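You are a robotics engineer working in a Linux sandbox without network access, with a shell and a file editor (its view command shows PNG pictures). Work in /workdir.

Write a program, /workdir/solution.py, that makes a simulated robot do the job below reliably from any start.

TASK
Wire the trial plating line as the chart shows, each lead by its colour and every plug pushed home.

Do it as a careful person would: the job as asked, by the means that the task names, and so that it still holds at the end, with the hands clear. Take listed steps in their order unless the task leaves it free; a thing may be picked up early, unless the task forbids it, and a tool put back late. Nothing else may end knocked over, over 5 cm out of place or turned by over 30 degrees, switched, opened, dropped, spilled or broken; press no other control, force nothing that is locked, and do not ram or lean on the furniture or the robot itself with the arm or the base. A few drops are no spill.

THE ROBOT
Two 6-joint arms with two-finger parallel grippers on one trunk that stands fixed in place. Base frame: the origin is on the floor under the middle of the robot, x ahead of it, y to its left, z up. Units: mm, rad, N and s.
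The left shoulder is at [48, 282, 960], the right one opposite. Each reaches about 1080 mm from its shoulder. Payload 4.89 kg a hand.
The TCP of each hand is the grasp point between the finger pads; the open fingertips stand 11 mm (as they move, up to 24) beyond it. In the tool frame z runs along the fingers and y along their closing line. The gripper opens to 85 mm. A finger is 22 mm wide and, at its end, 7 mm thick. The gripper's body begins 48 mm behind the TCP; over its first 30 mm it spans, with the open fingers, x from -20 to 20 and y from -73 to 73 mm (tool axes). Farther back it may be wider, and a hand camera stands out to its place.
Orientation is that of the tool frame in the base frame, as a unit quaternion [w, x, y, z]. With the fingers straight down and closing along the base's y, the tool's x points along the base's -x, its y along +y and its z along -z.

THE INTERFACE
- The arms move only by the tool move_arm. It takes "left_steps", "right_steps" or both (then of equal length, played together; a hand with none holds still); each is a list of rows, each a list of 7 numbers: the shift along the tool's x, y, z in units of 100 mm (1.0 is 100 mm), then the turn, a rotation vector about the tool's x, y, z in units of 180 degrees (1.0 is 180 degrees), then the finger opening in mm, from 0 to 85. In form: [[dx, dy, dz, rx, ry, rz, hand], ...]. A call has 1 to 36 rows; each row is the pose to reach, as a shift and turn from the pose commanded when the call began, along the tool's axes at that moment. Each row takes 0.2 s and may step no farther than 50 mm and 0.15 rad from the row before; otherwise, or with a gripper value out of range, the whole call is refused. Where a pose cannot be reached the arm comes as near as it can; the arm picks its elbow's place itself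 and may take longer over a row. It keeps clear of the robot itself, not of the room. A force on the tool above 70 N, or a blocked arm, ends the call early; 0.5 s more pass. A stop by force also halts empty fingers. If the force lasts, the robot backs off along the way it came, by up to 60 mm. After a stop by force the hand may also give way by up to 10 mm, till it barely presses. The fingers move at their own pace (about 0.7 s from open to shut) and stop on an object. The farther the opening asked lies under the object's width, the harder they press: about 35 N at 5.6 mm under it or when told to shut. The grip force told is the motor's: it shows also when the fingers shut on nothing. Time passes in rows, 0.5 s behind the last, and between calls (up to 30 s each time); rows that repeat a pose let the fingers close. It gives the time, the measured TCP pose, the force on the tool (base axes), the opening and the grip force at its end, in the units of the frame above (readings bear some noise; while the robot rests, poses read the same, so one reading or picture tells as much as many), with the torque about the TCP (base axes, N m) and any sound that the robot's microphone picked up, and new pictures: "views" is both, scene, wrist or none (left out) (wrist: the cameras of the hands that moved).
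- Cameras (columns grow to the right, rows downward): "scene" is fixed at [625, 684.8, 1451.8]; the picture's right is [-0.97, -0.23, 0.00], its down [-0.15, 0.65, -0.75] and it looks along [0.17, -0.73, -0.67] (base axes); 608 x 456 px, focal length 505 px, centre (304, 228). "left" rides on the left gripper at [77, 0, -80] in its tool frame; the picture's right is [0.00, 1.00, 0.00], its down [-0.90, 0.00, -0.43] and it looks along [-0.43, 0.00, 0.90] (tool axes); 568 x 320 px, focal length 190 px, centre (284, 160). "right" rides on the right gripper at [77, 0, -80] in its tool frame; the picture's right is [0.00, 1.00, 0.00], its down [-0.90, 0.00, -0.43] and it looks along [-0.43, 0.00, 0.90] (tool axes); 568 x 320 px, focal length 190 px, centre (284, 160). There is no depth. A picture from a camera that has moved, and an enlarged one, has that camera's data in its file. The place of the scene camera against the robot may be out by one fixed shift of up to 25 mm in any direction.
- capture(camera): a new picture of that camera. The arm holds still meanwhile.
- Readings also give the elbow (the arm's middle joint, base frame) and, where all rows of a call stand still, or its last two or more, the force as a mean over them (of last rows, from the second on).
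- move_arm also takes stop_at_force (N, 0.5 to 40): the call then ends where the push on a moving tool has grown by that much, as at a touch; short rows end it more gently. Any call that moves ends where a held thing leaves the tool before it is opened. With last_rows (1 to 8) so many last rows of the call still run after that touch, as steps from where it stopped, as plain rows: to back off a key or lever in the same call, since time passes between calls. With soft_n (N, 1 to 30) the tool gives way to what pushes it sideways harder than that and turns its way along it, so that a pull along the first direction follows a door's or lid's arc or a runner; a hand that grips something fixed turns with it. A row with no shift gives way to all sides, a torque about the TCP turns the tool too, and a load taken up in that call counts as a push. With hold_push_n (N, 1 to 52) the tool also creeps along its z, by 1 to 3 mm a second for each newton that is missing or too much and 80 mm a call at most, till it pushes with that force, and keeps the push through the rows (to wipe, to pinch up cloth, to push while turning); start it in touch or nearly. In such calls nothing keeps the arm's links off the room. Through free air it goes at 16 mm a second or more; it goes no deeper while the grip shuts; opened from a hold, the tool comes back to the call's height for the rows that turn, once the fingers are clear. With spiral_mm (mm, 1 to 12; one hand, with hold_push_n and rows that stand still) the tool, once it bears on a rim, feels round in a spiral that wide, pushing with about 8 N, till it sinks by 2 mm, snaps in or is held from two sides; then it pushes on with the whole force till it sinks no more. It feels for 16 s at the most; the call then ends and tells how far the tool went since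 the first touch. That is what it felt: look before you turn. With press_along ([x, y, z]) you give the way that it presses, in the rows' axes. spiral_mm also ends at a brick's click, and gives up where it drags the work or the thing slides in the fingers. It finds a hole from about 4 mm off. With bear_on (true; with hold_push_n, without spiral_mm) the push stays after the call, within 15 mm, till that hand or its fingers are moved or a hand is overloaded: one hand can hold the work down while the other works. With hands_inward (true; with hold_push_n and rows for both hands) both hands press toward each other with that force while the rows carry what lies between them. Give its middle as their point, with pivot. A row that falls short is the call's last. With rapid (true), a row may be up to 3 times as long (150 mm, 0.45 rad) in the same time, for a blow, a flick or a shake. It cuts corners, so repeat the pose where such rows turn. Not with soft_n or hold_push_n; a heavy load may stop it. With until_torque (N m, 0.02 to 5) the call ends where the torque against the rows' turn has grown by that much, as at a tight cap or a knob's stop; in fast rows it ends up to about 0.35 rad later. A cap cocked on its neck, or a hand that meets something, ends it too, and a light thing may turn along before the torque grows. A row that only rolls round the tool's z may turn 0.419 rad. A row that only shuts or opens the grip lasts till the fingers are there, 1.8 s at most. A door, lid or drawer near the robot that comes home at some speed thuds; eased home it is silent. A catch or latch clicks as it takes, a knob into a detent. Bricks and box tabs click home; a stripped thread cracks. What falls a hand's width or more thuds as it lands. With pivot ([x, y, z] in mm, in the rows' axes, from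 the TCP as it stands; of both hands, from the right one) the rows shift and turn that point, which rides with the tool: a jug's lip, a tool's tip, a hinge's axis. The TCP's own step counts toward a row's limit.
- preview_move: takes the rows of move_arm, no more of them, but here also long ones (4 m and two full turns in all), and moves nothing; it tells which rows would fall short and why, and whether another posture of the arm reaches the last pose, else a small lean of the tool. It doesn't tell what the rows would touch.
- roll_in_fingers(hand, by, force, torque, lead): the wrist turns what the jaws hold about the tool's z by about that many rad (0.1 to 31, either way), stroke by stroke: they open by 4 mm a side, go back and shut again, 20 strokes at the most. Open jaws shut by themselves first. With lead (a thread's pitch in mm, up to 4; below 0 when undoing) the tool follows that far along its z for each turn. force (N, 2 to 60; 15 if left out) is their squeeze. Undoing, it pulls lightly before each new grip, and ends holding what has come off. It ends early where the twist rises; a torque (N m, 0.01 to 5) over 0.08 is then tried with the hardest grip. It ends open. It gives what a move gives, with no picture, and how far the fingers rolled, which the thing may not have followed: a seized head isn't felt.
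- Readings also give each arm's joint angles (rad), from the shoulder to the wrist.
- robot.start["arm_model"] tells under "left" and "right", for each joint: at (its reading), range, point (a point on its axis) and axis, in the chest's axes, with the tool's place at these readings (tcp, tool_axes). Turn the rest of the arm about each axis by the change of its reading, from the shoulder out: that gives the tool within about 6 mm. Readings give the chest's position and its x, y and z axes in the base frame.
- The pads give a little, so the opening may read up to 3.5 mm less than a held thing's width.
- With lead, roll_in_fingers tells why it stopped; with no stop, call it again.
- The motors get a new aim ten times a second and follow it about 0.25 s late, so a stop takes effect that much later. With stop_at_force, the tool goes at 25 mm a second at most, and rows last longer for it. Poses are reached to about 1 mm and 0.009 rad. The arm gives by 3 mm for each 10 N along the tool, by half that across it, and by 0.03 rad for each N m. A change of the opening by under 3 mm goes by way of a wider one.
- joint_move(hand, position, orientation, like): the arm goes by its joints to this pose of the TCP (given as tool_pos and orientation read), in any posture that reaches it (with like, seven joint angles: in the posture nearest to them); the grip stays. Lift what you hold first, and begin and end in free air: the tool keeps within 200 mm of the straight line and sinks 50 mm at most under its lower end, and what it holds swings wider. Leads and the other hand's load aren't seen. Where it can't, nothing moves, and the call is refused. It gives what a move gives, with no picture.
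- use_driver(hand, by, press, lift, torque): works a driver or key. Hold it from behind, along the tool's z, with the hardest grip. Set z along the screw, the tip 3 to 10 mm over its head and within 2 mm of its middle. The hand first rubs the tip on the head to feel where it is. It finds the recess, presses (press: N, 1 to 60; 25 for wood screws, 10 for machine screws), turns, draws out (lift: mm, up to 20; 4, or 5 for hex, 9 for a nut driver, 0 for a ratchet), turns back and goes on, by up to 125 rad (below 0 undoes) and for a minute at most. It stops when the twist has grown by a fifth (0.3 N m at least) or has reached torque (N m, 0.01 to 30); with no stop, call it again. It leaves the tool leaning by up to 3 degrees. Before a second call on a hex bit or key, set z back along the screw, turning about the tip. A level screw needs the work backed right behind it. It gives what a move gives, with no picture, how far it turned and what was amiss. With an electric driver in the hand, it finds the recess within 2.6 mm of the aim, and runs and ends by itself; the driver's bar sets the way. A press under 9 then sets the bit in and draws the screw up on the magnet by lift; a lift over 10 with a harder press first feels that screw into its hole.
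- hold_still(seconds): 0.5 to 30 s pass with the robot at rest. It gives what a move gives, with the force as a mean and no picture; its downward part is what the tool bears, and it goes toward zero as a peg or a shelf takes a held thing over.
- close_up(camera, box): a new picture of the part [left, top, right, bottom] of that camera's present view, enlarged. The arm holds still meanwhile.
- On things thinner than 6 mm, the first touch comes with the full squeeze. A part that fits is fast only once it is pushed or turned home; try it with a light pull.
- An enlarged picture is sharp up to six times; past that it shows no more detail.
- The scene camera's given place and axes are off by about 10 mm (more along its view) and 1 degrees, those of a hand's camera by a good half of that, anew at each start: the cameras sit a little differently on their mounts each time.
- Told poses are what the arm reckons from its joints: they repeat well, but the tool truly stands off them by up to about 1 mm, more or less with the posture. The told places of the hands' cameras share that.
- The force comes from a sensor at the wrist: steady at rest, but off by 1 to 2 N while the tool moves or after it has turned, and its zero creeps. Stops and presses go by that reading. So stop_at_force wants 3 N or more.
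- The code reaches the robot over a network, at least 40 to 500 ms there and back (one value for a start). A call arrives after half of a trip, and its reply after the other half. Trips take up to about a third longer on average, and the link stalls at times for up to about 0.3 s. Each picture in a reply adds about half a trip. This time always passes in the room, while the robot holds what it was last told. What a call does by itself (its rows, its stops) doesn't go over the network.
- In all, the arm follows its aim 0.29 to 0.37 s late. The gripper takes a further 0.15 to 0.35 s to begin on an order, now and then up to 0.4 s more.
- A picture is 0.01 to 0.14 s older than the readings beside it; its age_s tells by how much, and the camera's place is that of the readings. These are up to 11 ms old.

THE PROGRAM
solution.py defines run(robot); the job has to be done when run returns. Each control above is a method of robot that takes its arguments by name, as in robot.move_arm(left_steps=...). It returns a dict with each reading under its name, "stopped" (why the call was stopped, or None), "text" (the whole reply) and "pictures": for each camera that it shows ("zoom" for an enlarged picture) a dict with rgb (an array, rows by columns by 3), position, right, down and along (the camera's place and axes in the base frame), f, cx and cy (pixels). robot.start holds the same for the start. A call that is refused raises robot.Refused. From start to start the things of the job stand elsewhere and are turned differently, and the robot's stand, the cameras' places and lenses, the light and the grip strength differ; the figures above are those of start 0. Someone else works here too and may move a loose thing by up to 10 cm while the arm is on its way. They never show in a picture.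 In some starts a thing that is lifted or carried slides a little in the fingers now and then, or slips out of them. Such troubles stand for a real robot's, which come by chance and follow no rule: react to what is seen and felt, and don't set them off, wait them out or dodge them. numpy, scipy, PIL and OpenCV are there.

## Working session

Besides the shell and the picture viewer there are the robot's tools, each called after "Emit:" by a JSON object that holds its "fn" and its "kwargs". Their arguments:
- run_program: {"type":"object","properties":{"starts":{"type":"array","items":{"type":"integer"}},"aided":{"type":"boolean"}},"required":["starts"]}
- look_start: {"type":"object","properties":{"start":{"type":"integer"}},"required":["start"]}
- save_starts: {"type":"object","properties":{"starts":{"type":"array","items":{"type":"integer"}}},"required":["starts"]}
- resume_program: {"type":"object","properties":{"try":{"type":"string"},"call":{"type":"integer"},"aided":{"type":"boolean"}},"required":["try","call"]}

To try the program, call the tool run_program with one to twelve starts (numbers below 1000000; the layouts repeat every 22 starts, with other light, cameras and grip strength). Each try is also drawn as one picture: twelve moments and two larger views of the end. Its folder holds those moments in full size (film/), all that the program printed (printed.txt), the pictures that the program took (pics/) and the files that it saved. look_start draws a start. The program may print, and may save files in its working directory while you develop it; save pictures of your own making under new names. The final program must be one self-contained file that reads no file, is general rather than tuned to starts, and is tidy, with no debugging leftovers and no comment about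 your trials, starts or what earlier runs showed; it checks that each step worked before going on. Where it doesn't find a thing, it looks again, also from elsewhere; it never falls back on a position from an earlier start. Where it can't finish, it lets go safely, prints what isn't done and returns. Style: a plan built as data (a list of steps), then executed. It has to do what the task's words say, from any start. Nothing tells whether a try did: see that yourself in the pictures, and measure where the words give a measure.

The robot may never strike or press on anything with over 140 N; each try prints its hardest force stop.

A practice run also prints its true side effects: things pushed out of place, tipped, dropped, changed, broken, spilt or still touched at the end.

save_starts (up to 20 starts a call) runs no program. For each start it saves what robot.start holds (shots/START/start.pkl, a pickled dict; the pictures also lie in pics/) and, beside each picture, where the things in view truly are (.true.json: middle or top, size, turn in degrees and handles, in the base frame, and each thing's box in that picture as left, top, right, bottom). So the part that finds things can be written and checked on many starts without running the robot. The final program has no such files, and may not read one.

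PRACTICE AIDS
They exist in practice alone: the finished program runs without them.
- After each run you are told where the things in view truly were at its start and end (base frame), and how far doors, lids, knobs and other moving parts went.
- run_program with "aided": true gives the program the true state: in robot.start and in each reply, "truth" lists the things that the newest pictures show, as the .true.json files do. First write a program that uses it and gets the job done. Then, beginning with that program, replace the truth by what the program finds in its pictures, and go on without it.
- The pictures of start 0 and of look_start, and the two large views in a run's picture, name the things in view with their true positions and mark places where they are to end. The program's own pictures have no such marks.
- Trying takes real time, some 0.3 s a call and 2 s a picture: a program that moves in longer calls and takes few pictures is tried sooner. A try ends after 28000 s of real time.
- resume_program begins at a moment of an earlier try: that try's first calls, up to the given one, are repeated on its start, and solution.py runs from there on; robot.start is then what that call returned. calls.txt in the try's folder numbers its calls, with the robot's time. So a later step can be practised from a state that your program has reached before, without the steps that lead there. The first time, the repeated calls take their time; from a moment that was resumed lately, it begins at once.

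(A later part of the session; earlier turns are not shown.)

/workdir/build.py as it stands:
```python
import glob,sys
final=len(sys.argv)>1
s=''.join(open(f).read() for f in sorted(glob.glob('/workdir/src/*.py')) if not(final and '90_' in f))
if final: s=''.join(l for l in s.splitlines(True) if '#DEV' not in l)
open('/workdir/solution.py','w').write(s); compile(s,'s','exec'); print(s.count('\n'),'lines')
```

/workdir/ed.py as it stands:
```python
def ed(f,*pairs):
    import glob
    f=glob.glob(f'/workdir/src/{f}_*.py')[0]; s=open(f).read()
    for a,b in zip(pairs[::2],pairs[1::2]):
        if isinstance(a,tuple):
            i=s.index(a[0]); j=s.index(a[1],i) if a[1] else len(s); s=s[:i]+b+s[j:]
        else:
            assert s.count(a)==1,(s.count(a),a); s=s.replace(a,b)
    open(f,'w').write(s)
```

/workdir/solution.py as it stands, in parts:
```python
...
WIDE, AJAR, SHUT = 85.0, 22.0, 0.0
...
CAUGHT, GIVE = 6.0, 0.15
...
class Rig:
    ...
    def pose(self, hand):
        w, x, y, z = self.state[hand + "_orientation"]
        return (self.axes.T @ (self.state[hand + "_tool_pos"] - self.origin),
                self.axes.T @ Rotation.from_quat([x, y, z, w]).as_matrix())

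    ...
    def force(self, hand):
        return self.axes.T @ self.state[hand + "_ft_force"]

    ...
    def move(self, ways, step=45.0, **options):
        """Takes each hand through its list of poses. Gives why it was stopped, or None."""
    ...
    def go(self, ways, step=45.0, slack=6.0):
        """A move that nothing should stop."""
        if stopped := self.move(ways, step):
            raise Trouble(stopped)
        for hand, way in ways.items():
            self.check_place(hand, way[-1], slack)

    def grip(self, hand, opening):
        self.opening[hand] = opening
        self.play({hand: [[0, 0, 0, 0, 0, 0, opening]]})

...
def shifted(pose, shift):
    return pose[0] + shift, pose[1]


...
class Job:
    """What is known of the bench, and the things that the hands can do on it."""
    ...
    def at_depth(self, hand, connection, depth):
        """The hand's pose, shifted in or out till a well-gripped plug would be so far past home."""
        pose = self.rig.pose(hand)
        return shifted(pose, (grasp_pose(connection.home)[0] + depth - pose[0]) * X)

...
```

```bash
cd /workdir && cp -r src src_v6 && python3 build.py final && awk 'length>100' solution.py; grep -n -i -E 'dev_|#DEV|pickle|open\(|imwrite|truth' solution.py; python3 - <<'E'
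import ast,re,collections
s=open('/workdir/solution.py').read(); t=ast.parse(s)
names=[n.name for n in ast.walk(t) if isinstance(n,(ast.FunctionDef,ast.ClassDef))]+[n.id for n in ast.walk(t) if isinstance(n,ast.Name) and isinstance(n.ctx,ast.Store)]+[a.asname or a.name for n in ast.walk(t) if isinstance(n,(ast.Import,ast.ImportFrom)) for a in n.names]
c=collections.Counter(re.findall(r'\w+',s))
print('unused:',[n for n in set(names) if c[n]<2])
E
head -14 solution.py; cp solution.py final_v2.py
```

```text
1661 lines
unused: ['__str__', 'run']
"""Wire the trial plating line as its chart shows.

The hand cameras are calibrated, the row of sockets is found and the chart is read. Then the bench
is mapped from above, a list of steps for the next plug is planned from the map and executed, and
so on till all plugs are seen home. A lead is lifted by one plug till it hangs free, and laid out
on the way to its first socket; a lead that would be wired over others is put aside till its turn.
Each plug is measured in the fingers, pushed till it snaps in, pressed home with a fresh grip, and
measured again in its socket.

Lengths are in mm, angles in degrees. Once the sockets are found, places are in the bench frame:
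x points into the instruments' fronts (0 on them), y to the left, z up from the bench top.
A pose is a place and a matrix whose columns are the tool's axes.
"""
import itertools
```

Emit:
{"fn": "run_program", "kwargs": {"starts": [308000,330002,352004,374006,396008,418010,440012,462014,484016,506018,528020], "aided": false}}

```text
start 308000: the program ran to its end; ended at 1061 s after 529 calls; force stops 0; side effects: none; picture: runs/032_start308000/film.png
truly, at the start (base frame, mm): red lead middle [669.0, -86.0, 743.0]; red plug middle [803.0, -49.0, 746.0], turned -100.0 degrees; red plug middle [782.0, -167.0, 746.0], turned -100.0 degrees; yellow lead middle [680.0, 81.0, 744.0]; yellow plug middle [821.0, 110.0, 746.0], turned -97.0 degrees; yellow plug middle [784.0, -4.0, 746.0], turned -107.0 degrees; blue lead middle [592.0, -386.0, 738.0]; blue plug middle [704.0, -305.0, 746.0], turned -80.0 degrees; blue plug middle [726.0, -421.0, 746.0], turned -80.0 degrees; green lead middle [743.0, 277.0, 743.0]; green plug middle [858.0, 355.0, 746.0], turned -81.0 degrees; green plug middle [876.0, 236.0, 746.0], turned -81.0 degrees; black lead middle [692.0, 133.0, 743.0]; black plug middle [824.0, 178.0, 746.0], turned -97.0 degrees; black plug middle [810.0, 59.0, 746.0], turned -97.0 degrees
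truly, at the end (base frame, mm): red lead middle [789.0, 132.0, 779.0]; red plug middle [893.0, 277.0, 785.0], turned 90.0 degrees; red plug middle [893.0, -5.0, 785.0], turned -90.0 degrees; yellow lead middle [771.0, 256.0, 770.0]; yellow plug middle [893.0, 333.0, 785.0], turned -90.0 degrees; yellow plug middle [893.0, 183.0, 785.0], turned 90.0 degrees; blue lead middle [797.0, -35.0, 770.0]; blue plug middle [893.0, -192.0, 785.0], turned -90.0 degrees; blue plug middle [893.0, 117.0, 785.0], turned 90.0 degrees; green lead middle [770.0, -302.0, 761.0]; green plug middle [893.0, -258.0, 785.0], turned -90.0 degrees; green plug middle [893.0, -357.0, 785.0], turned -90.0 degrees; black lead middle [815.0, -250.0, 761.0]; black plug middle [893.0, -75.0, 785.0], turned -90.0 degrees; black plug middle [893.0, -423.0, 785.0], turned -90.0 degrees
truly, parts that move: top parts cabinet drawer slides from 0 (shut) to 365 (open) mm: 0 at the start, 0 to 0 on the way, 0 at the end
The chart, from left to right: yellow, red, yellow, blue, red, black, blue, green, green, black
All ten plugs are home.

start 330002: the program ran to its end; ended at 1152 s after 555 calls; force stops 0; side effects: none; picture: runs/032_start330002/film.png
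truly, at the start (base frame, mm): red lead middle [733.0, -178.0, 743.0]; red plug middle [877.0, -144.0, 746.0], turned -111.0 degrees; red plug middle [834.0, -255.0, 746.0], turned -111.0 degrees; yellow lead middle [676.0, -65.0, 743.0]; yellow plug middle [800.0, -2.0, 746.0], turned -89.0 degrees; yellow plug middle [802.0, -122.0, 746.0], turned -89.0 degrees; blue lead middle [662.0, -411.0, 743.0]; blue plug middle [763.0, -315.0, 746.0], turned -72.0 degrees; blue plug middle [800.0, -429.0, 746.0], turned -72.0 degrees; green lead middle [654.0, 326.0, 743.0]; green plug middle [790.0, 358.0, 746.0], turned -102.0 degrees; green plug middle [764.0, 241.0, 746.0], turned -102.0 degrees; black lead middle [717.0, 92.0, 743.0]; black plug middle [816.0, 189.0, 746.0], turned -71.0 degrees; black plug middle [855.0, 75.0, 746.0], turned -71.0 degrees
truly, at the end (base frame, mm): red lead middle [791.0, 126.0, 763.0]; red plug middle [893.0, 277.0, 785.0], turned -90.0 degrees; red plug middle [893.0, -5.0, 785.0], turned -90.0 degrees; yellow lead middle [772.0, 261.0, 761.0]; yellow plug middle [893.0, 333.0, 785.0], turned -90.0 degrees; yellow plug middle [893.0, 183.0, 785.0], turned -90.0 degrees; blue lead middle [797.0, -35.0, 771.0]; blue plug middle [893.0, -192.0, 785.0], turned -90.0 degrees; blue plug middle [893.0, 117.0, 785.0], turned 90.0 degrees; green lead middle [771.0, -301.0, 764.0]; green plug middle [893.0, -357.0, 785.0], turned 90.0 degrees; green plug middle [893.0, -258.0, 785.0], turned 90.0 degrees; black lead middle [811.0, -249.0, 774.0]; black plug middle [893.0, -75.0, 785.0], turned 90.0 degrees; black plug middle [893.0, -423.0, 785.0], turned -90.0 degrees
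truly, parts that move: top parts cabinet drawer slides from 0 (shut) to 365 (open) mm: 0 at the start, 0 to 0 on the way, 0 at the end
The chart, from left to right: yellow, red, yellow, blue, red, black, blue, green, green, black
All ten plugs are home.

start 352004: the program ran to its end; ended at 1134 s after 530 calls; force stops 0; side effects: none; picture: runs/032_start352004/film.png
truly, at the start (base frame, mm): red lead middle [604.0, -226.0, 740.0]; red plug middle [715.0, -144.0, 746.0], turned -79.0 degrees; red plug middle [738.0, -260.0, 746.0], turned -79.0 degrees; yellow lead middle [700.0, 7.0, 744.0]; yellow plug middle [790.0, 114.0, 746.0], turned -62.0 degrees; yellow plug middle [839.0, 5.0, 746.0], turned -66.0 degrees; blue lead middle [716.0, -376.0, 743.0]; blue plug middle [829.0, -295.0, 746.0], turned -80.0 degrees; blue plug middle [851.0, -413.0, 746.0], turned -80.0 degrees; green lead middle [718.0, 321.0, 743.0]; green plug middle [830.0, 403.0, 746.0], turned -79.0 degrees; green plug middle [852.0, 285.0, 746.0], turned -79.0 degrees; black lead middle [769.0, 59.0, 743.0]; black plug middle [846.0, 166.0, 746.0], turned -65.0 degrees; black plug middle [915.0, 66.0, 746.0], turned -64.0 degrees
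truly, at the end (base frame, mm): red lead middle [790.0, 139.0, 762.0]; red plug middle [893.0, 277.0, 785.0], turned -90.0 degrees; red plug middle [893.0, -5.0, 785.0], turned -90.0 degrees; yellow lead middle [772.0, 261.0, 761.0]; yellow plug middle [893.0, 333.0, 785.0], turned -90.0 degrees; yellow plug middle [893.0, 183.0, 785.0], turned -90.0 degrees; blue lead middle [799.0, -34.0, 767.0]; blue plug middle [893.0, -192.0, 785.0], turned -90.0 degrees; blue plug middle [893.0, 117.0, 785.0], turned 90.0 degrees; green lead middle [770.0, -303.0, 764.0]; green plug middle [893.0, -357.0, 785.0], turned 90.0 degrees; green plug middle [893.0, -258.0, 785.0], turned 90.0 degrees; black lead middle [814.0, -247.0, 763.0]; black plug middle [893.0, -75.0, 785.0], turned -90.0 degrees; black plug middle [893.0, -423.0, 785.0], turned -90.0 degrees
truly, parts that move: top parts cabinet drawer slides from 0 (shut) to 365 (open) mm: 0 at the start, 0 to 0 on the way, 0 at the end
The chart, from left to right: yellow, red, yellow, blue, red, black, blue, green, green, black
All ten plugs are home.

start 374006: the program ran to its end; ended at 1204 s after 556 calls; force stops 0; side effects: none; picture: runs/032_start374006/film.png
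truly, at the start (base frame, mm): red lead middle [607.0, -70.0, 740.0]; red plug middle [744.0, -89.0, 746.0], turned -123.0 degrees; red plug middle [678.0, -189.0, 747.0], turned -123.0 degrees; yellow lead middle [663.0, 134.0, 743.0]; yellow plug middle [796.0, 161.0, 746.0], turned -104.0 degrees; yellow plug middle [773.0, 45.0, 746.0], turned -101.0 degrees; blue lead middle [706.0, -173.0, 743.0]; blue plug middle [845.0, -183.0, 746.0], turned -120.0 degrees; blue plug middle [785.0, -288.0, 746.0], turned -120.0 degrees; green lead middle [710.0, 455.0, 743.0]; green plug middle [847.0, 429.0, 746.0], turned -127.0 degrees; green plug middle [775.0, 332.0, 746.0], turned -127.0 degrees; black lead middle [726.0, 137.0, 744.0]; black plug middle [841.0, 205.0, 746.0], turned -91.0 degrees; black plug middle [860.0, 87.0, 746.0], turned -82.0 degrees
truly, at the end (base frame, mm): red lead middle [787.0, 183.0, 770.0]; red plug middle [893.0, 327.0, 785.0], turned -90.0 degrees; red plug middle [893.0, 45.0, 785.0], turned -91.0 degrees; yellow lead middle [772.0, 317.0, 766.0]; yellow plug middle [893.0, 233.0, 785.0], turned -90.0 degrees; yellow plug middle [893.0, 383.0, 785.0], turned 90.0 degrees; blue lead middle [798.0, 10.0, 764.0]; blue plug middle [893.0, -142.0, 785.0], turned 90.0 degrees; blue plug middle [893.0, 167.0, 785.0], turned 90.0 degrees; green lead middle [771.0, -263.0, 760.0]; green plug middle [893.0, -208.0, 785.0], turned -90.0 degrees; green plug middle [893.0, -307.0, 785.0], turned -90.0 degrees; black lead middle [810.0, -201.0, 772.0]; black plug middle [893.0, -25.0, 785.0], turned -90.0 degrees; black plug middle [893.0, -373.0, 785.0], turned -91.0 degrees
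truly, parts that move: top parts cabinet drawer slides from 0 (shut) to 365 (open) mm: 0 at the start, 0 to 0 on the way, 0 at the end
The chart, from left to right: yellow, red, yellow, blue, red, black, blue, green, green, black
All ten plugs are home.

start 396008: the program ran to its end; ended at 1204 s after 561 calls; force stops 0; side effects: none; picture: runs/032_start396008/film.png
truly, at the start (base frame, mm): red lead middle [693.0, -113.0, 743.0]; red plug middle [770.0, 3.0, 747.0], turned -59.0 degrees; red plug middle [832.0, -100.0, 746.0], turned -59.0 degrees; yellow lead middle [735.0, 26.0, 743.0]; yellow plug middle [862.0, 82.0, 746.0], turned -92.0 degrees; yellow plug middle [858.0, -38.0, 746.0], turned -92.0 degrees; blue lead middle [638.0, -258.0, 743.0]; blue plug middle [777.0, -258.0, 746.0], turned -116.0 degrees; blue plug middle [725.0, -366.0, 746.0], turned -116.0 degrees; green lead middle [754.0, 292.0, 744.0]; green plug middle [847.0, 395.0, 746.0], turned -67.0 degrees; green plug middle [894.0, 284.0, 746.0], turned -67.0 degrees; black lead middle [688.0, 231.0, 743.0]; black plug middle [788.0, 327.0, 746.0], turned -72.0 degrees; black plug middle [826.0, 213.0, 746.0], turned -72.0 degrees
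truly, at the end (base frame, mm): red lead middle [790.0, 189.0, 760.0]; red plug middle [893.0, 327.0, 785.0], turned -90.0 degrees; red plug middle [893.0, 45.0, 785.0], turned -90.0 degrees; yellow lead middle [772.0, 305.0, 773.0]; yellow plug middle [893.0, 233.0, 785.0], turned 90.0 degrees; yellow plug middle [893.0, 383.0, 785.0], turned -90.0 degrees; blue lead middle [798.0, 10.0, 761.0]; blue plug middle [893.0, 167.0, 785.0], turned -90.0 degrees; blue plug middle [893.0, -142.0, 785.0], turned -91.0 degrees; green lead middle [770.0, -252.0, 776.0]; green plug middle [893.0, -307.0, 785.0], turned 90.0 degrees; green plug middle [893.0, -208.0, 785.0], turned -90.0 degrees; black lead middle [811.0, -199.0, 776.0]; black plug middle [893.0, -25.0, 785.0], turned 90.0 degrees; black plug middle [893.0, -373.0, 785.0], turned -90.0 degrees
truly, parts that move: top parts cabinet drawer slides from 0 (shut) to 365 (open) mm: 0 at the start, 0 to 0 on the way, 0 at the end
The chart, from left to right: yellow, red, yellow, blue, red, black, blue, green, green, black
All ten plugs are home.

start 418010: the program ran to its end; ended at 1102 s after 532 calls; force stops 0; side effects: none; picture: runs/032_start418010/film.png
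truly, at the start (base frame, mm): red lead middle [625.0, -162.0, 742.0]; red plug middle [734.0, -76.0, 746.0], turned -77.0 degrees; red plug middle [760.0, -192.0, 746.0], turned -77.0 degrees; yellow lead middle [638.0, 85.0, 743.0]; yellow plug middle [768.0, 129.0, 746.0], turned -99.0 degrees; yellow plug middle [757.0, 10.0, 746.0], turned -97.0 degrees; blue lead middle [617.0, -413.0, 742.0]; blue plug middle [699.0, -301.0, 746.0], turned -61.0 degrees; blue plug middle [756.0, -405.0, 746.0], turned -61.0 degrees; green lead middle [715.0, 305.0, 743.0]; green plug middle [845.0, 353.0, 746.0], turned -95.0 degrees; green plug middle [834.0, 233.0, 746.0], turned -95.0 degrees; black lead middle [699.0, 144.0, 743.0]; black plug middle [829.0, 195.0, 746.0], turned -94.0 degrees; black plug middle [820.0, 76.0, 746.0], turned -94.0 degrees
truly, at the end (base frame, mm): red lead middle [790.0, 139.0, 764.0]; red plug middle [893.0, -5.0, 785.0], turned 90.0 degrees; red plug middle [893.0, 277.0, 785.0], turned 90.0 degrees; yellow lead middle [772.0, 255.0, 771.0]; yellow plug middle [893.0, 183.0, 785.0], turned 90.0 degrees; yellow plug middle [893.0, 333.0, 785.0], turned -90.0 degrees; blue lead middle [796.0, -35.0, 773.0]; blue plug middle [893.0, -192.0, 785.0], turned -90.0 degrees; blue plug middle [893.0, 117.0, 785.0], turned 90.0 degrees; green lead middle [770.0, -303.0, 761.0]; green plug middle [893.0, -258.0, 785.0], turned -90.0 degrees; green plug middle [893.0, -357.0, 785.0], turned -90.0 degrees; black lead middle [815.0, -250.0, 761.0]; black plug middle [893.0, -75.0, 785.0], turned -90.0 degrees; black plug middle [893.0, -423.0, 785.0], turned -90.0 degrees
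The chart, from left to right: yellow, red, yellow, blue, red, black, blue, green, green, black
All ten plugs are home.

start 440012: the program ran to its end; ended at 1193 s after 527 calls; force stops 0; side effects: none; picture: runs/032_start440012/film.png
truly, at the start (base frame, mm): red lead middle [678.0, -93.0, 744.0]; red plug middle [815.0, -27.0, 746.0], turned -84.0 degrees; red plug middle [791.0, -148.0, 746.0], turned -85.0 degrees; yellow lead middle [665.0, -86.0, 743.0]; yellow plug middle [746.0, 27.0, 746.0], turned -61.0 degrees; yellow plug middle [804.0, -77.0, 746.0], turned -61.0 degrees; blue lead middle [716.0, -262.0, 743.0]; blue plug middle [844.0, -206.0, 746.0], turned -92.0 degrees; blue plug middle [840.0, -326.0, 746.0], turned -92.0 degrees; green lead middle [630.0, 161.0, 742.0]; green plug middle [729.0, 259.0, 747.0], turned -71.0 degrees; green plug middle [768.0, 146.0, 746.0], turned -71.0 degrees; black lead middle [723.0, 234.0, 743.0]; black plug middle [855.0, 280.0, 746.0], turned -96.0 degrees; black plug middle [841.0, 160.0, 746.0], turned -96.0 degrees
truly, at the end (base frame, mm): red lead middle [791.0, 132.0, 763.0]; red plug middle [893.0, -5.0, 785.0], turned 90.0 degrees; red plug middle [893.0, 277.0, 785.0], turned -90.0 degrees; yellow lead middle [772.0, 260.0, 762.0]; yellow plug middle [893.0, 333.0, 785.0], turned -90.0 degrees; yellow plug middle [893.0, 183.0, 785.0], turned -90.0 degrees; blue lead middle [797.0, -40.0, 762.0]; blue plug middle [893.0, 117.0, 785.0], turned -89.0 degrees; blue plug middle [893.0, -192.0, 785.0], turned -90.0 degrees; green lead middle [771.0, -300.0, 777.0]; green plug middle [893.0, -258.0, 785.0], turned 90.0 degrees; green plug middle [893.0, -357.0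, 785.0], turned -90.0 degrees; black lead middle [814.0, -250.0, 788.0]; black plug middle [893.0, -75.0, 785.0], turned 90.0 degrees; black plug middle [893.0, -423.0, 785.0], turned -90.0 degrees
truly, parts that move: top parts cabinet drawer slides from 0 (shut) to 365 (open) mm: 0 at the start, 0 to 0 on the way, 0 at the end
The chart, from left to right: yellow, red, yellow, blue, red, black, blue, green, green, black
shift_grip: the right hand fell short of its place
All ten plugs are home.

start 462014: the program ran to its end; ended at 1165 s after 502 calls; force stops 0; side effects: none; picture: runs/032_start462014/film.png
truly, at the start (base frame, mm): red lead middle [604.0, -205.0, 742.0]; red plug middle [719.0, -128.0, 746.0], turned -82.0 degrees; red plug middle [737.0, -246.0, 746.0], turned -86.0 degrees; yellow lead middle [777.0, 57.0, 743.0]; yellow plug middle [916.0, 59.0, 746.0], turned -115.0 degrees; yellow plug middle [865.0, -51.0, 746.0], turned -114.0 degrees; blue lead middle [643.0, -239.0, 743.0]; blue plug middle [776.0, -198.0, 746.0], turned -98.0 degrees; blue plug middle [758.0, -316.0, 746.0], turned -99.0 degrees; green lead middle [766.0, 410.0, 743.0]; green plug middle [905.0, 401.0, 746.0], turned -119.0 degrees; green plug middle [846.0, 296.0, 746.0], turned -119.0 degrees; black lead middle [699.0, 123.0, 744.0]; black plug middle [816.0, 202.0, 746.0], turned -81.0 degrees; black plug middle [830.0, 84.0, 747.0], turned -80.0 degrees
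truly, at the end (base frame, mm): red lead middle [790.0, 139.0, 761.0]; red plug middle [893.0, 277.0, 785.0], turned -90.0 degrees; red plug middle [893.0, -5.0, 785.0], turned -90.0 degrees; yellow lead middle [772.0, 256.0, 772.0]; yellow plug middle [893.0, 183.0, 785.0], turned 90.0 degrees; yellow plug middle [893.0, 333.0, 785.0], turned -90.0 degrees; blue lead middle [798.0, -34.0, 761.0]; blue plug middle [893.0, 117.0, 785.0], turned -90.0 degrees; blue plug middle [893.0, -192.0, 785.0], turned -90.0 degrees; green lead middle [770.0, -302.0, 775.0]; green plug middle [893.0, -357.0, 785.0], turned 90.0 degrees; green plug middle [893.0, -258.0, 785.0], turned -90.0 degrees; black lead middle [813.0, -247.0, 764.0]; black plug middle [893.0, -75.0, 785.0], turned -90.0 degrees; black plug middle [893.0, -423.0, 785.0], turned -90.0 degrees
truly, parts that move: top parts cabinet drawer slides from 0 (shut) to 365 (open) mm: 0 at the start, 0 to 0 on the way, 0 at the end
The chart, from left to right: yellow, red, yellow, blue, red, black, blue, green, green, black
All ten plugs are home.

start 484016: the program ran to its end; ended at 931 s after 474 calls; force stops 0; side effects: none; picture: runs/032_start484016/film.png
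truly, at the start (base frame, mm): red lead middle [607.0, -90.0, 740.0]; red plug middle [743.0, -85.0, 746.0], turned -107.0 degrees; red plug middle [710.0, -174.0, 746.0], turned -110.0 degrees; yellow lead middle [634.0, 29.0, 743.0]; yellow plug middle [743.0, 117.0, 746.0], turned -74.0 degrees; yellow plug middle [768.0, 3.0, 746.0], turned -77.0 degrees; blue lead middle [661.0, -428.0, 743.0]; blue plug middle [739.0, -313.0, 746.0], turned -59.0 degrees; blue plug middle [800.0, -416.0, 746.0], turned -59.0 degrees; green lead middle [618.0, 172.0, 742.0]; green plug middle [709.0, 277.0, 746.0], turned -67.0 degrees; green plug middle [757.0, 168.0, 746.0], turned -67.0 degrees; black lead middle [730.0, 30.0, 743.0]; black plug middle [845.0, 108.0, 746.0], turned -82.0 degrees; black plug middle [862.0, -11.0, 746.0], turned -81.0 degrees
truly, at the end (base frame, mm): red lead middle [791.0, 132.0, 764.0]; red plug middle [893.0, -5.0, 785.0], turned 90.0 degrees; red plug middle [893.0, 277.0, 785.0], turned -90.0 degrees; yellow lead middle [772.0, 254.0, 762.0]; yellow plug middle [893.0, 333.0, 785.0], turned -90.0 degrees; yellow plug middle [893.0, 183.0, 785.0], turned -90.0 degrees; blue lead middle [797.0, -40.0, 766.0]; blue plug middle [893.0, -192.0, 785.0], turned 89.0 degrees; blue plug middle [893.0, 117.0, 785.0], turned 90.0 degrees; green lead middle [771.0, -302.0, 760.0]; green plug middle [893.0, -258.0, 785.0], turned -90.0 degrees; green plug middle [893.0, -357.0, 785.0], turned -90.0 degrees; black lead middle [809.0, -247.0, 773.0]; black plug middle [893.0, -75.0, 785.0], turned -89.0 degrees; black plug middle [893.0, -423.0, 785.0], turned -90.0 degrees
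truly, parts that move: top parts cabinet drawer slides from 0 (shut) to 365 (open) mm: 0 at the start, 0 to 0 on the way, 0 at the end
The chart, from left to right: yellow, red, yellow, blue, red, black, blue, green, green, black
All ten plugs are home.

start 506018: the program ran to its end; ended at 993 s after 502 calls; force stops 0; side effects: none; picture: runs/032_start506018/film.png
truly, at the start (base frame, mm): red lead middle [683.0, -71.0, 743.0]; red plug middle [820.0, -28.0, 746.0], turned -97.0 degrees; red plug middle [795.0, -145.0, 746.0], turned -95.0 degrees; yellow lead middle [625.0, -37.0, 743.0]; yellow plug middle [761.0, 21.0, 746.0], turned -87.0 degrees; yellow plug middle [740.0, -91.0, 746.0], turned -86.0 degrees; blue lead middle [617.0, -335.0, 741.0]; blue plug middle [750.0, -297.0, 746.0], turned -100.0 degrees; blue plug middle [731.0, -414.0, 746.0], turned -100.0 degrees; green lead middle [789.0, 419.0, 743.0]; green plug middle [927.0, 403.0, 746.0], turned -122.0 degrees; green plug middle [863.0, 302.0, 746.0], turned -122.0 degrees; black lead middle [685.0, 219.0, 743.0]; black plug middle [824.0, 209.0, 746.0], turned -120.0 degrees; black plug middle [764.0, 105.0, 746.0], turned -120.0 degrees
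truly, at the end (base frame, mm): red lead middle [790.0, 139.0, 762.0]; red plug middle [893.0, 277.0, 785.0], turned -90.0 degrees; red plug middle [893.0, -5.0, 785.0], turned -90.0 degrees; yellow lead middle [772.0, 255.0, 760.0]; yellow plug middle [893.0, 333.0, 785.0], turned -90.0 degrees; yellow plug middle [893.0, 183.0, 785.0], turned -90.0 degrees; blue lead middle [798.0, -40.0, 761.0]; blue plug middle [893.0, 117.0, 785.0], turned -90.0 degrees; blue plug middle [893.0, -192.0, 785.0], turned -90.0 degrees; green lead middle [770.0, -302.0, 774.0]; green plug middle [893.0, -258.0, 785.0], turned 90.0 degrees; green plug middle [893.0, -357.0, 785.0], turned -90.0 degrees; black lead middle [812.0, -249.0, 787.0]; black plug middle [893.0, -75.0, 785.0], turned 90.0 degrees; black plug middle [893.0, -423.0, 785.0], turned -90.0 degrees
truly, parts that move: top parts cabinet drawer slides from 0 (shut) to 365 (open) mm: 0 at the start, 0 to 0 on the way, 0 at the end
The chart, from left to right: yellow, red, yellow, blue, red, black, blue, green, green, black
All ten plugs are home.

start 528020: the program ran to its end; ended at 1058 s after 533 calls; force stops 0; side effects: none; picture: runs/032_start528020/film.png
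truly, at the start (base frame, mm): red lead middle [596.0, -271.0, 738.0]; red plug middle [705.0, -186.0, 746.0], turned -78.0 degrees; red plug middle [731.0, -302.0, 747.0], turned -78.0 degrees; yellow lead middle [704.0, 12.0, 743.0]; yellow plug middle [826.0, 78.0, 746.0], turned -87.0 degrees; yellow plug middle [832.0, -42.0, 746.0], turned -87.0 degrees; blue lead middle [702.0, -340.0, 743.0]; blue plug middle [841.0, -350.0, 746.0], turned -120.0 degrees; blue plug middle [781.0, -455.0, 746.0], turned -120.0 degrees; green lead middle [674.0, 258.0, 743.0]; green plug middle [807.0, 299.0, 746.0], turned -98.0 degrees; green plug middle [790.0, 181.0, 746.0], turned -98.0 degrees; black lead middle [699.0, 42.0, 744.0]; black plug middle [801.0, 135.0, 746.0], turned -73.0 degrees; black plug middle [839.0, 20.0, 746.0], turned -75.0 degrees
truly, at the end (base frame, mm): red lead middle [790.0, 89.0, 762.0]; red plug middle [893.0, 227.0, 785.0], turned -90.0 degrees; red plug middle [893.0, -55.0, 785.0], turned -90.0 degrees; yellow lead middle [772.0, 211.0, 761.0]; yellow plug middle [893.0, 283.0, 785.0], turned -90.0 degrees; yellow plug middle [893.0, 133.0, 785.0], turned -90.0 degrees; blue lead middle [798.0, -84.0, 761.0]; blue plug middle [893.0, 67.0, 785.0], turned -90.0 degrees; blue plug middle [893.0, -242.0, 785.0], turned -91.0 degrees; green lead middle [771.0, -351.0, 778.0]; green plug middle [893.0, -308.0, 785.0], turned 90.0 degrees; green plug middle [893.0, -407.0, 785.0], turned -90.0 degrees; black lead middle [812.0, -298.0, 773.0]; black plug middle [893.0, -473.0, 785.0], turned 90.0 degrees; black plug middle [893.0, -125.0, 785.0], turned -90.0 degrees
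truly, parts that move: top parts cabinet drawer slides from 0 (shut) to 365 (open) mm: 0 at the start, 0 to 0 on the way, 0 at the end
The chart, from left to right: yellow, red, yellow, blue, red, black, blue, green, green, black
All ten plugs are home.
```

```bash
cd /workdir && python3 - <<'E'
import re
L=[l.split() for l in open('runs/032_start440012/calls.txt') if l[0].isdigit()]
s=''.join('m' if l[3]=='move_arm' else 'c' for l in L)
for m in re.finditer(r'mcmcmc(m+)c',s):
    a,b=m.span(1)
    print(L[a][0],[round(float(L[k][1])-float(L[k-1][1]),1) for k in range(a,b)])
E
```

```text
153 [5.8, 1.8, 6.8, 1.1, 1.6, 1.3, 1.5, 2.3, 1.5, 3.6, 1.6]
191 [5.8, 1.8, 5.7, 1.1, 1.5, 1.1, 1.4, 2.3, 1.7, 3.5, 1.7]
232 [5.8, 1.8, 5.9, 1.0, 1.6, 1.2, 1.7, 2.4, 1.5, 3.5, 1.9]
270 [5.8, 2.1, 4.7, 1.0, 1.7, 1.3, 1.6, 2.6, 1.9, 3.5, 5.1]
311 [5.7, 1.8, 6.7, 1.1, 1.8, 1.1, 1.7, 2.3, 1.5, 3.5, 1.7]
349 [5.8, 1.8, 6.0, 1.1, 1.5, 1.2, 1.7, 2.5, 1.4, 3.6, 1.8]
390 [5.7, 2.1, 4.9, 1.1, 1.3, 1.3, 1.4, 2.4, 1.6, 3.6, 1.7]
428 [5.8, 1.9, 6.1, 1.1, 1.9, 1.2, 1.5, 2.4, 1.4, 3.6, 1.7]
470 [5.7, 1.8, 3.9, 1.1, 1.7, 1.3, 1.6, 2.5, 1.8, 3.6, 4.5]
508 [6.7, 1.9, 19.5, 3.2, 1.1, 1.9, 1.2, 1.1, 3.4, 3.8]
```

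```bash
cd /workdir && cat >> solution.py <<'E'

def run(robot):
    robot.start["pictures"]={"left":0,"right":0}
    job=Job(robot); rig=job.rig
    hand='right'
    rig.opening[hand]=SHUT
    def show(tag):
        t=[(t["centre"],t.get('tilt')) for t in robot.capture(camera=hand)["truth"] if t["name"].endswith("plug") and abs(t['centre'][1]-rig.pose(hand)[0][1])<15]
        print(tag,rig.pose(hand)[0],rig.force(hand),rig.state.get('heard'),rig.state['right_grasp_force'],t,str(rig.state['stopped'])[:60],[l[:170] for l in rig.state['text'].split('\n') if 'reach' in l])
    show('pressed')
    rig.move({hand: [shifted(rig.pose(hand), GIVE * rig.force(hand))]}); show('eased')
    rig.grip(hand,AJAR); show('opened')
    for k in range(2):
        rig.move({hand:[shifted(rig.pose(hand),(879-rig.pose(hand)[0][0])*X)]},6); show('back')
E
```

```text
(no output)
```

Emit:
{"fn": "resume_program", "kwargs": {"try": "032_start440012", "call": 511, "aided": true}}

```text
start 440012: the program ran to its end; ended at 1174 s after 9 calls; force stops 0; side effects: none; picture: runs/033_start440012/film.png
truly, at the start (base frame, mm): red lead middle [678.0, -93.0, 744.0]; red plug middle [815.0, -27.0, 746.0], turned -84.0 degrees; red plug middle [791.0, -148.0, 746.0], turned -85.0 degrees; yellow lead middle [665.0, -86.0, 743.0]; yellow plug middle [746.0, 27.0, 746.0], turned -61.0 degrees; yellow plug middle [804.0, -77.0, 746.0], turned -61.0 degrees; blue lead middle [716.0, -262.0, 743.0]; blue plug middle [844.0, -206.0, 746.0], turned -92.0 degrees; blue plug middle [840.0, -326.0, 746.0], turned -92.0 degrees; green lead middle [630.0, 161.0, 742.0]; green plug middle [729.0, 259.0, 747.0], turned -71.0 degrees; green plug middle [768.0, 146.0,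 746.0], turned -71.0 degrees; black lead middle [723.0, 234.0, 743.0]; black plug middle [855.0, 280.0, 746.0], turned -96.0 degrees; black plug middle [841.0, 160.0, 746.0], turned -96.0 degrees
truly, at the end (base frame, mm): red lead middle [791.0, 132.0, 763.0]; red plug middle [893.0, -5.0, 785.0], turned 90.0 degrees; red plug middle [893.0, 277.0, 785.0], turned -90.0 degrees; yellow lead middle [772.0, 260.0, 762.0]; yellow plug middle [893.0, 333.0, 785.0], turned -90.0 degrees; yellow plug middle [893.0, 183.0, 785.0], turned -90.0 degrees; blue lead middle [797.0, -40.0, 762.0]; blue plug middle [893.0, 117.0, 785.0], turned -89.0 degrees; blue plug middle [893.0, -192.0, 785.0], turned -90.0 degrees; green lead middle [771.0, -300.0, 777.0]; green plug middle [893.0, -258.0, 785.0], turned 90.0 degrees; green plug middle [893.0, -357.0, 785.0], turned -90.0 degrees; black lead middle [814.0, -250.0, 788.0]; black plug middle [893.0, -75.0, 785.0], turned 90.0 degrees; black plug middle [893.0, -423.0, 785.0], turned -90.0 degrees
truly, parts that move: top parts cabinet drawer slides from 0 (shut) to 365 (open) mm: 0 at the start, 0 to 0 on the way, 0 at the end
pressed [ 886.3 -421.8  806.9] [-31.8  -0.2  -0.5] snap 44.0 [([893.0, -423.0, 785.0], 89)] None []
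eased [ 886.1 -421.8  806.5] [-16.2   0.   -2.4] None 43.4 [([893.0, -423.0, 785.0], 90)] None []
opened [ 886.  -421.9  806.5] [-0.3 -0.9 -1.1] None 0.1 [([893.0, -423.0, 785.0], 90)] None []
back [ 884.4 -421.9  809.5] [-0.4 -0.2 -0.4] None 0.0 [([893.0, -423.0, 785.0], 90)] None []
back [ 879.2 -421.9  809.2] [ 0.5 -0.8 -0.1] None 0.1 [([893.0, -423.0, 785.0], 90)] None []
```

```bash
cd /workdir && python3 - <<'E'
from ed import ed
ed(10,'CAUGHT, GIVE = 6.0, 0.15','CAUGHT, GIVE = 6.0, 0.3')
ed(60,'''        self.rig.grip(hand, AJAR)
        self.rig.go({hand: [self.at_depth(hand, connection, -5.0)]}, step=6.0)
''','''        pose = self.at_depth(hand, connection, -5.0)
        self.rig.grip(hand, AJAR)
        self.rig.move({hand: [pose]}, step=6.0)  # ends off by as much as the arm had given
        self.rig.go({hand: [pose]}, step=6.0)
''')
E
cp -r src src_v7; python3 build.py final && awk 'length>100' solution.py; grep -c '^def run' solution.py; grep -n -i -E 'dev_|#DEV|pickle|open\(|imwrite|truth' solution.py; cp solution.py final_v3.py
```

```text
1663 lines
1
```

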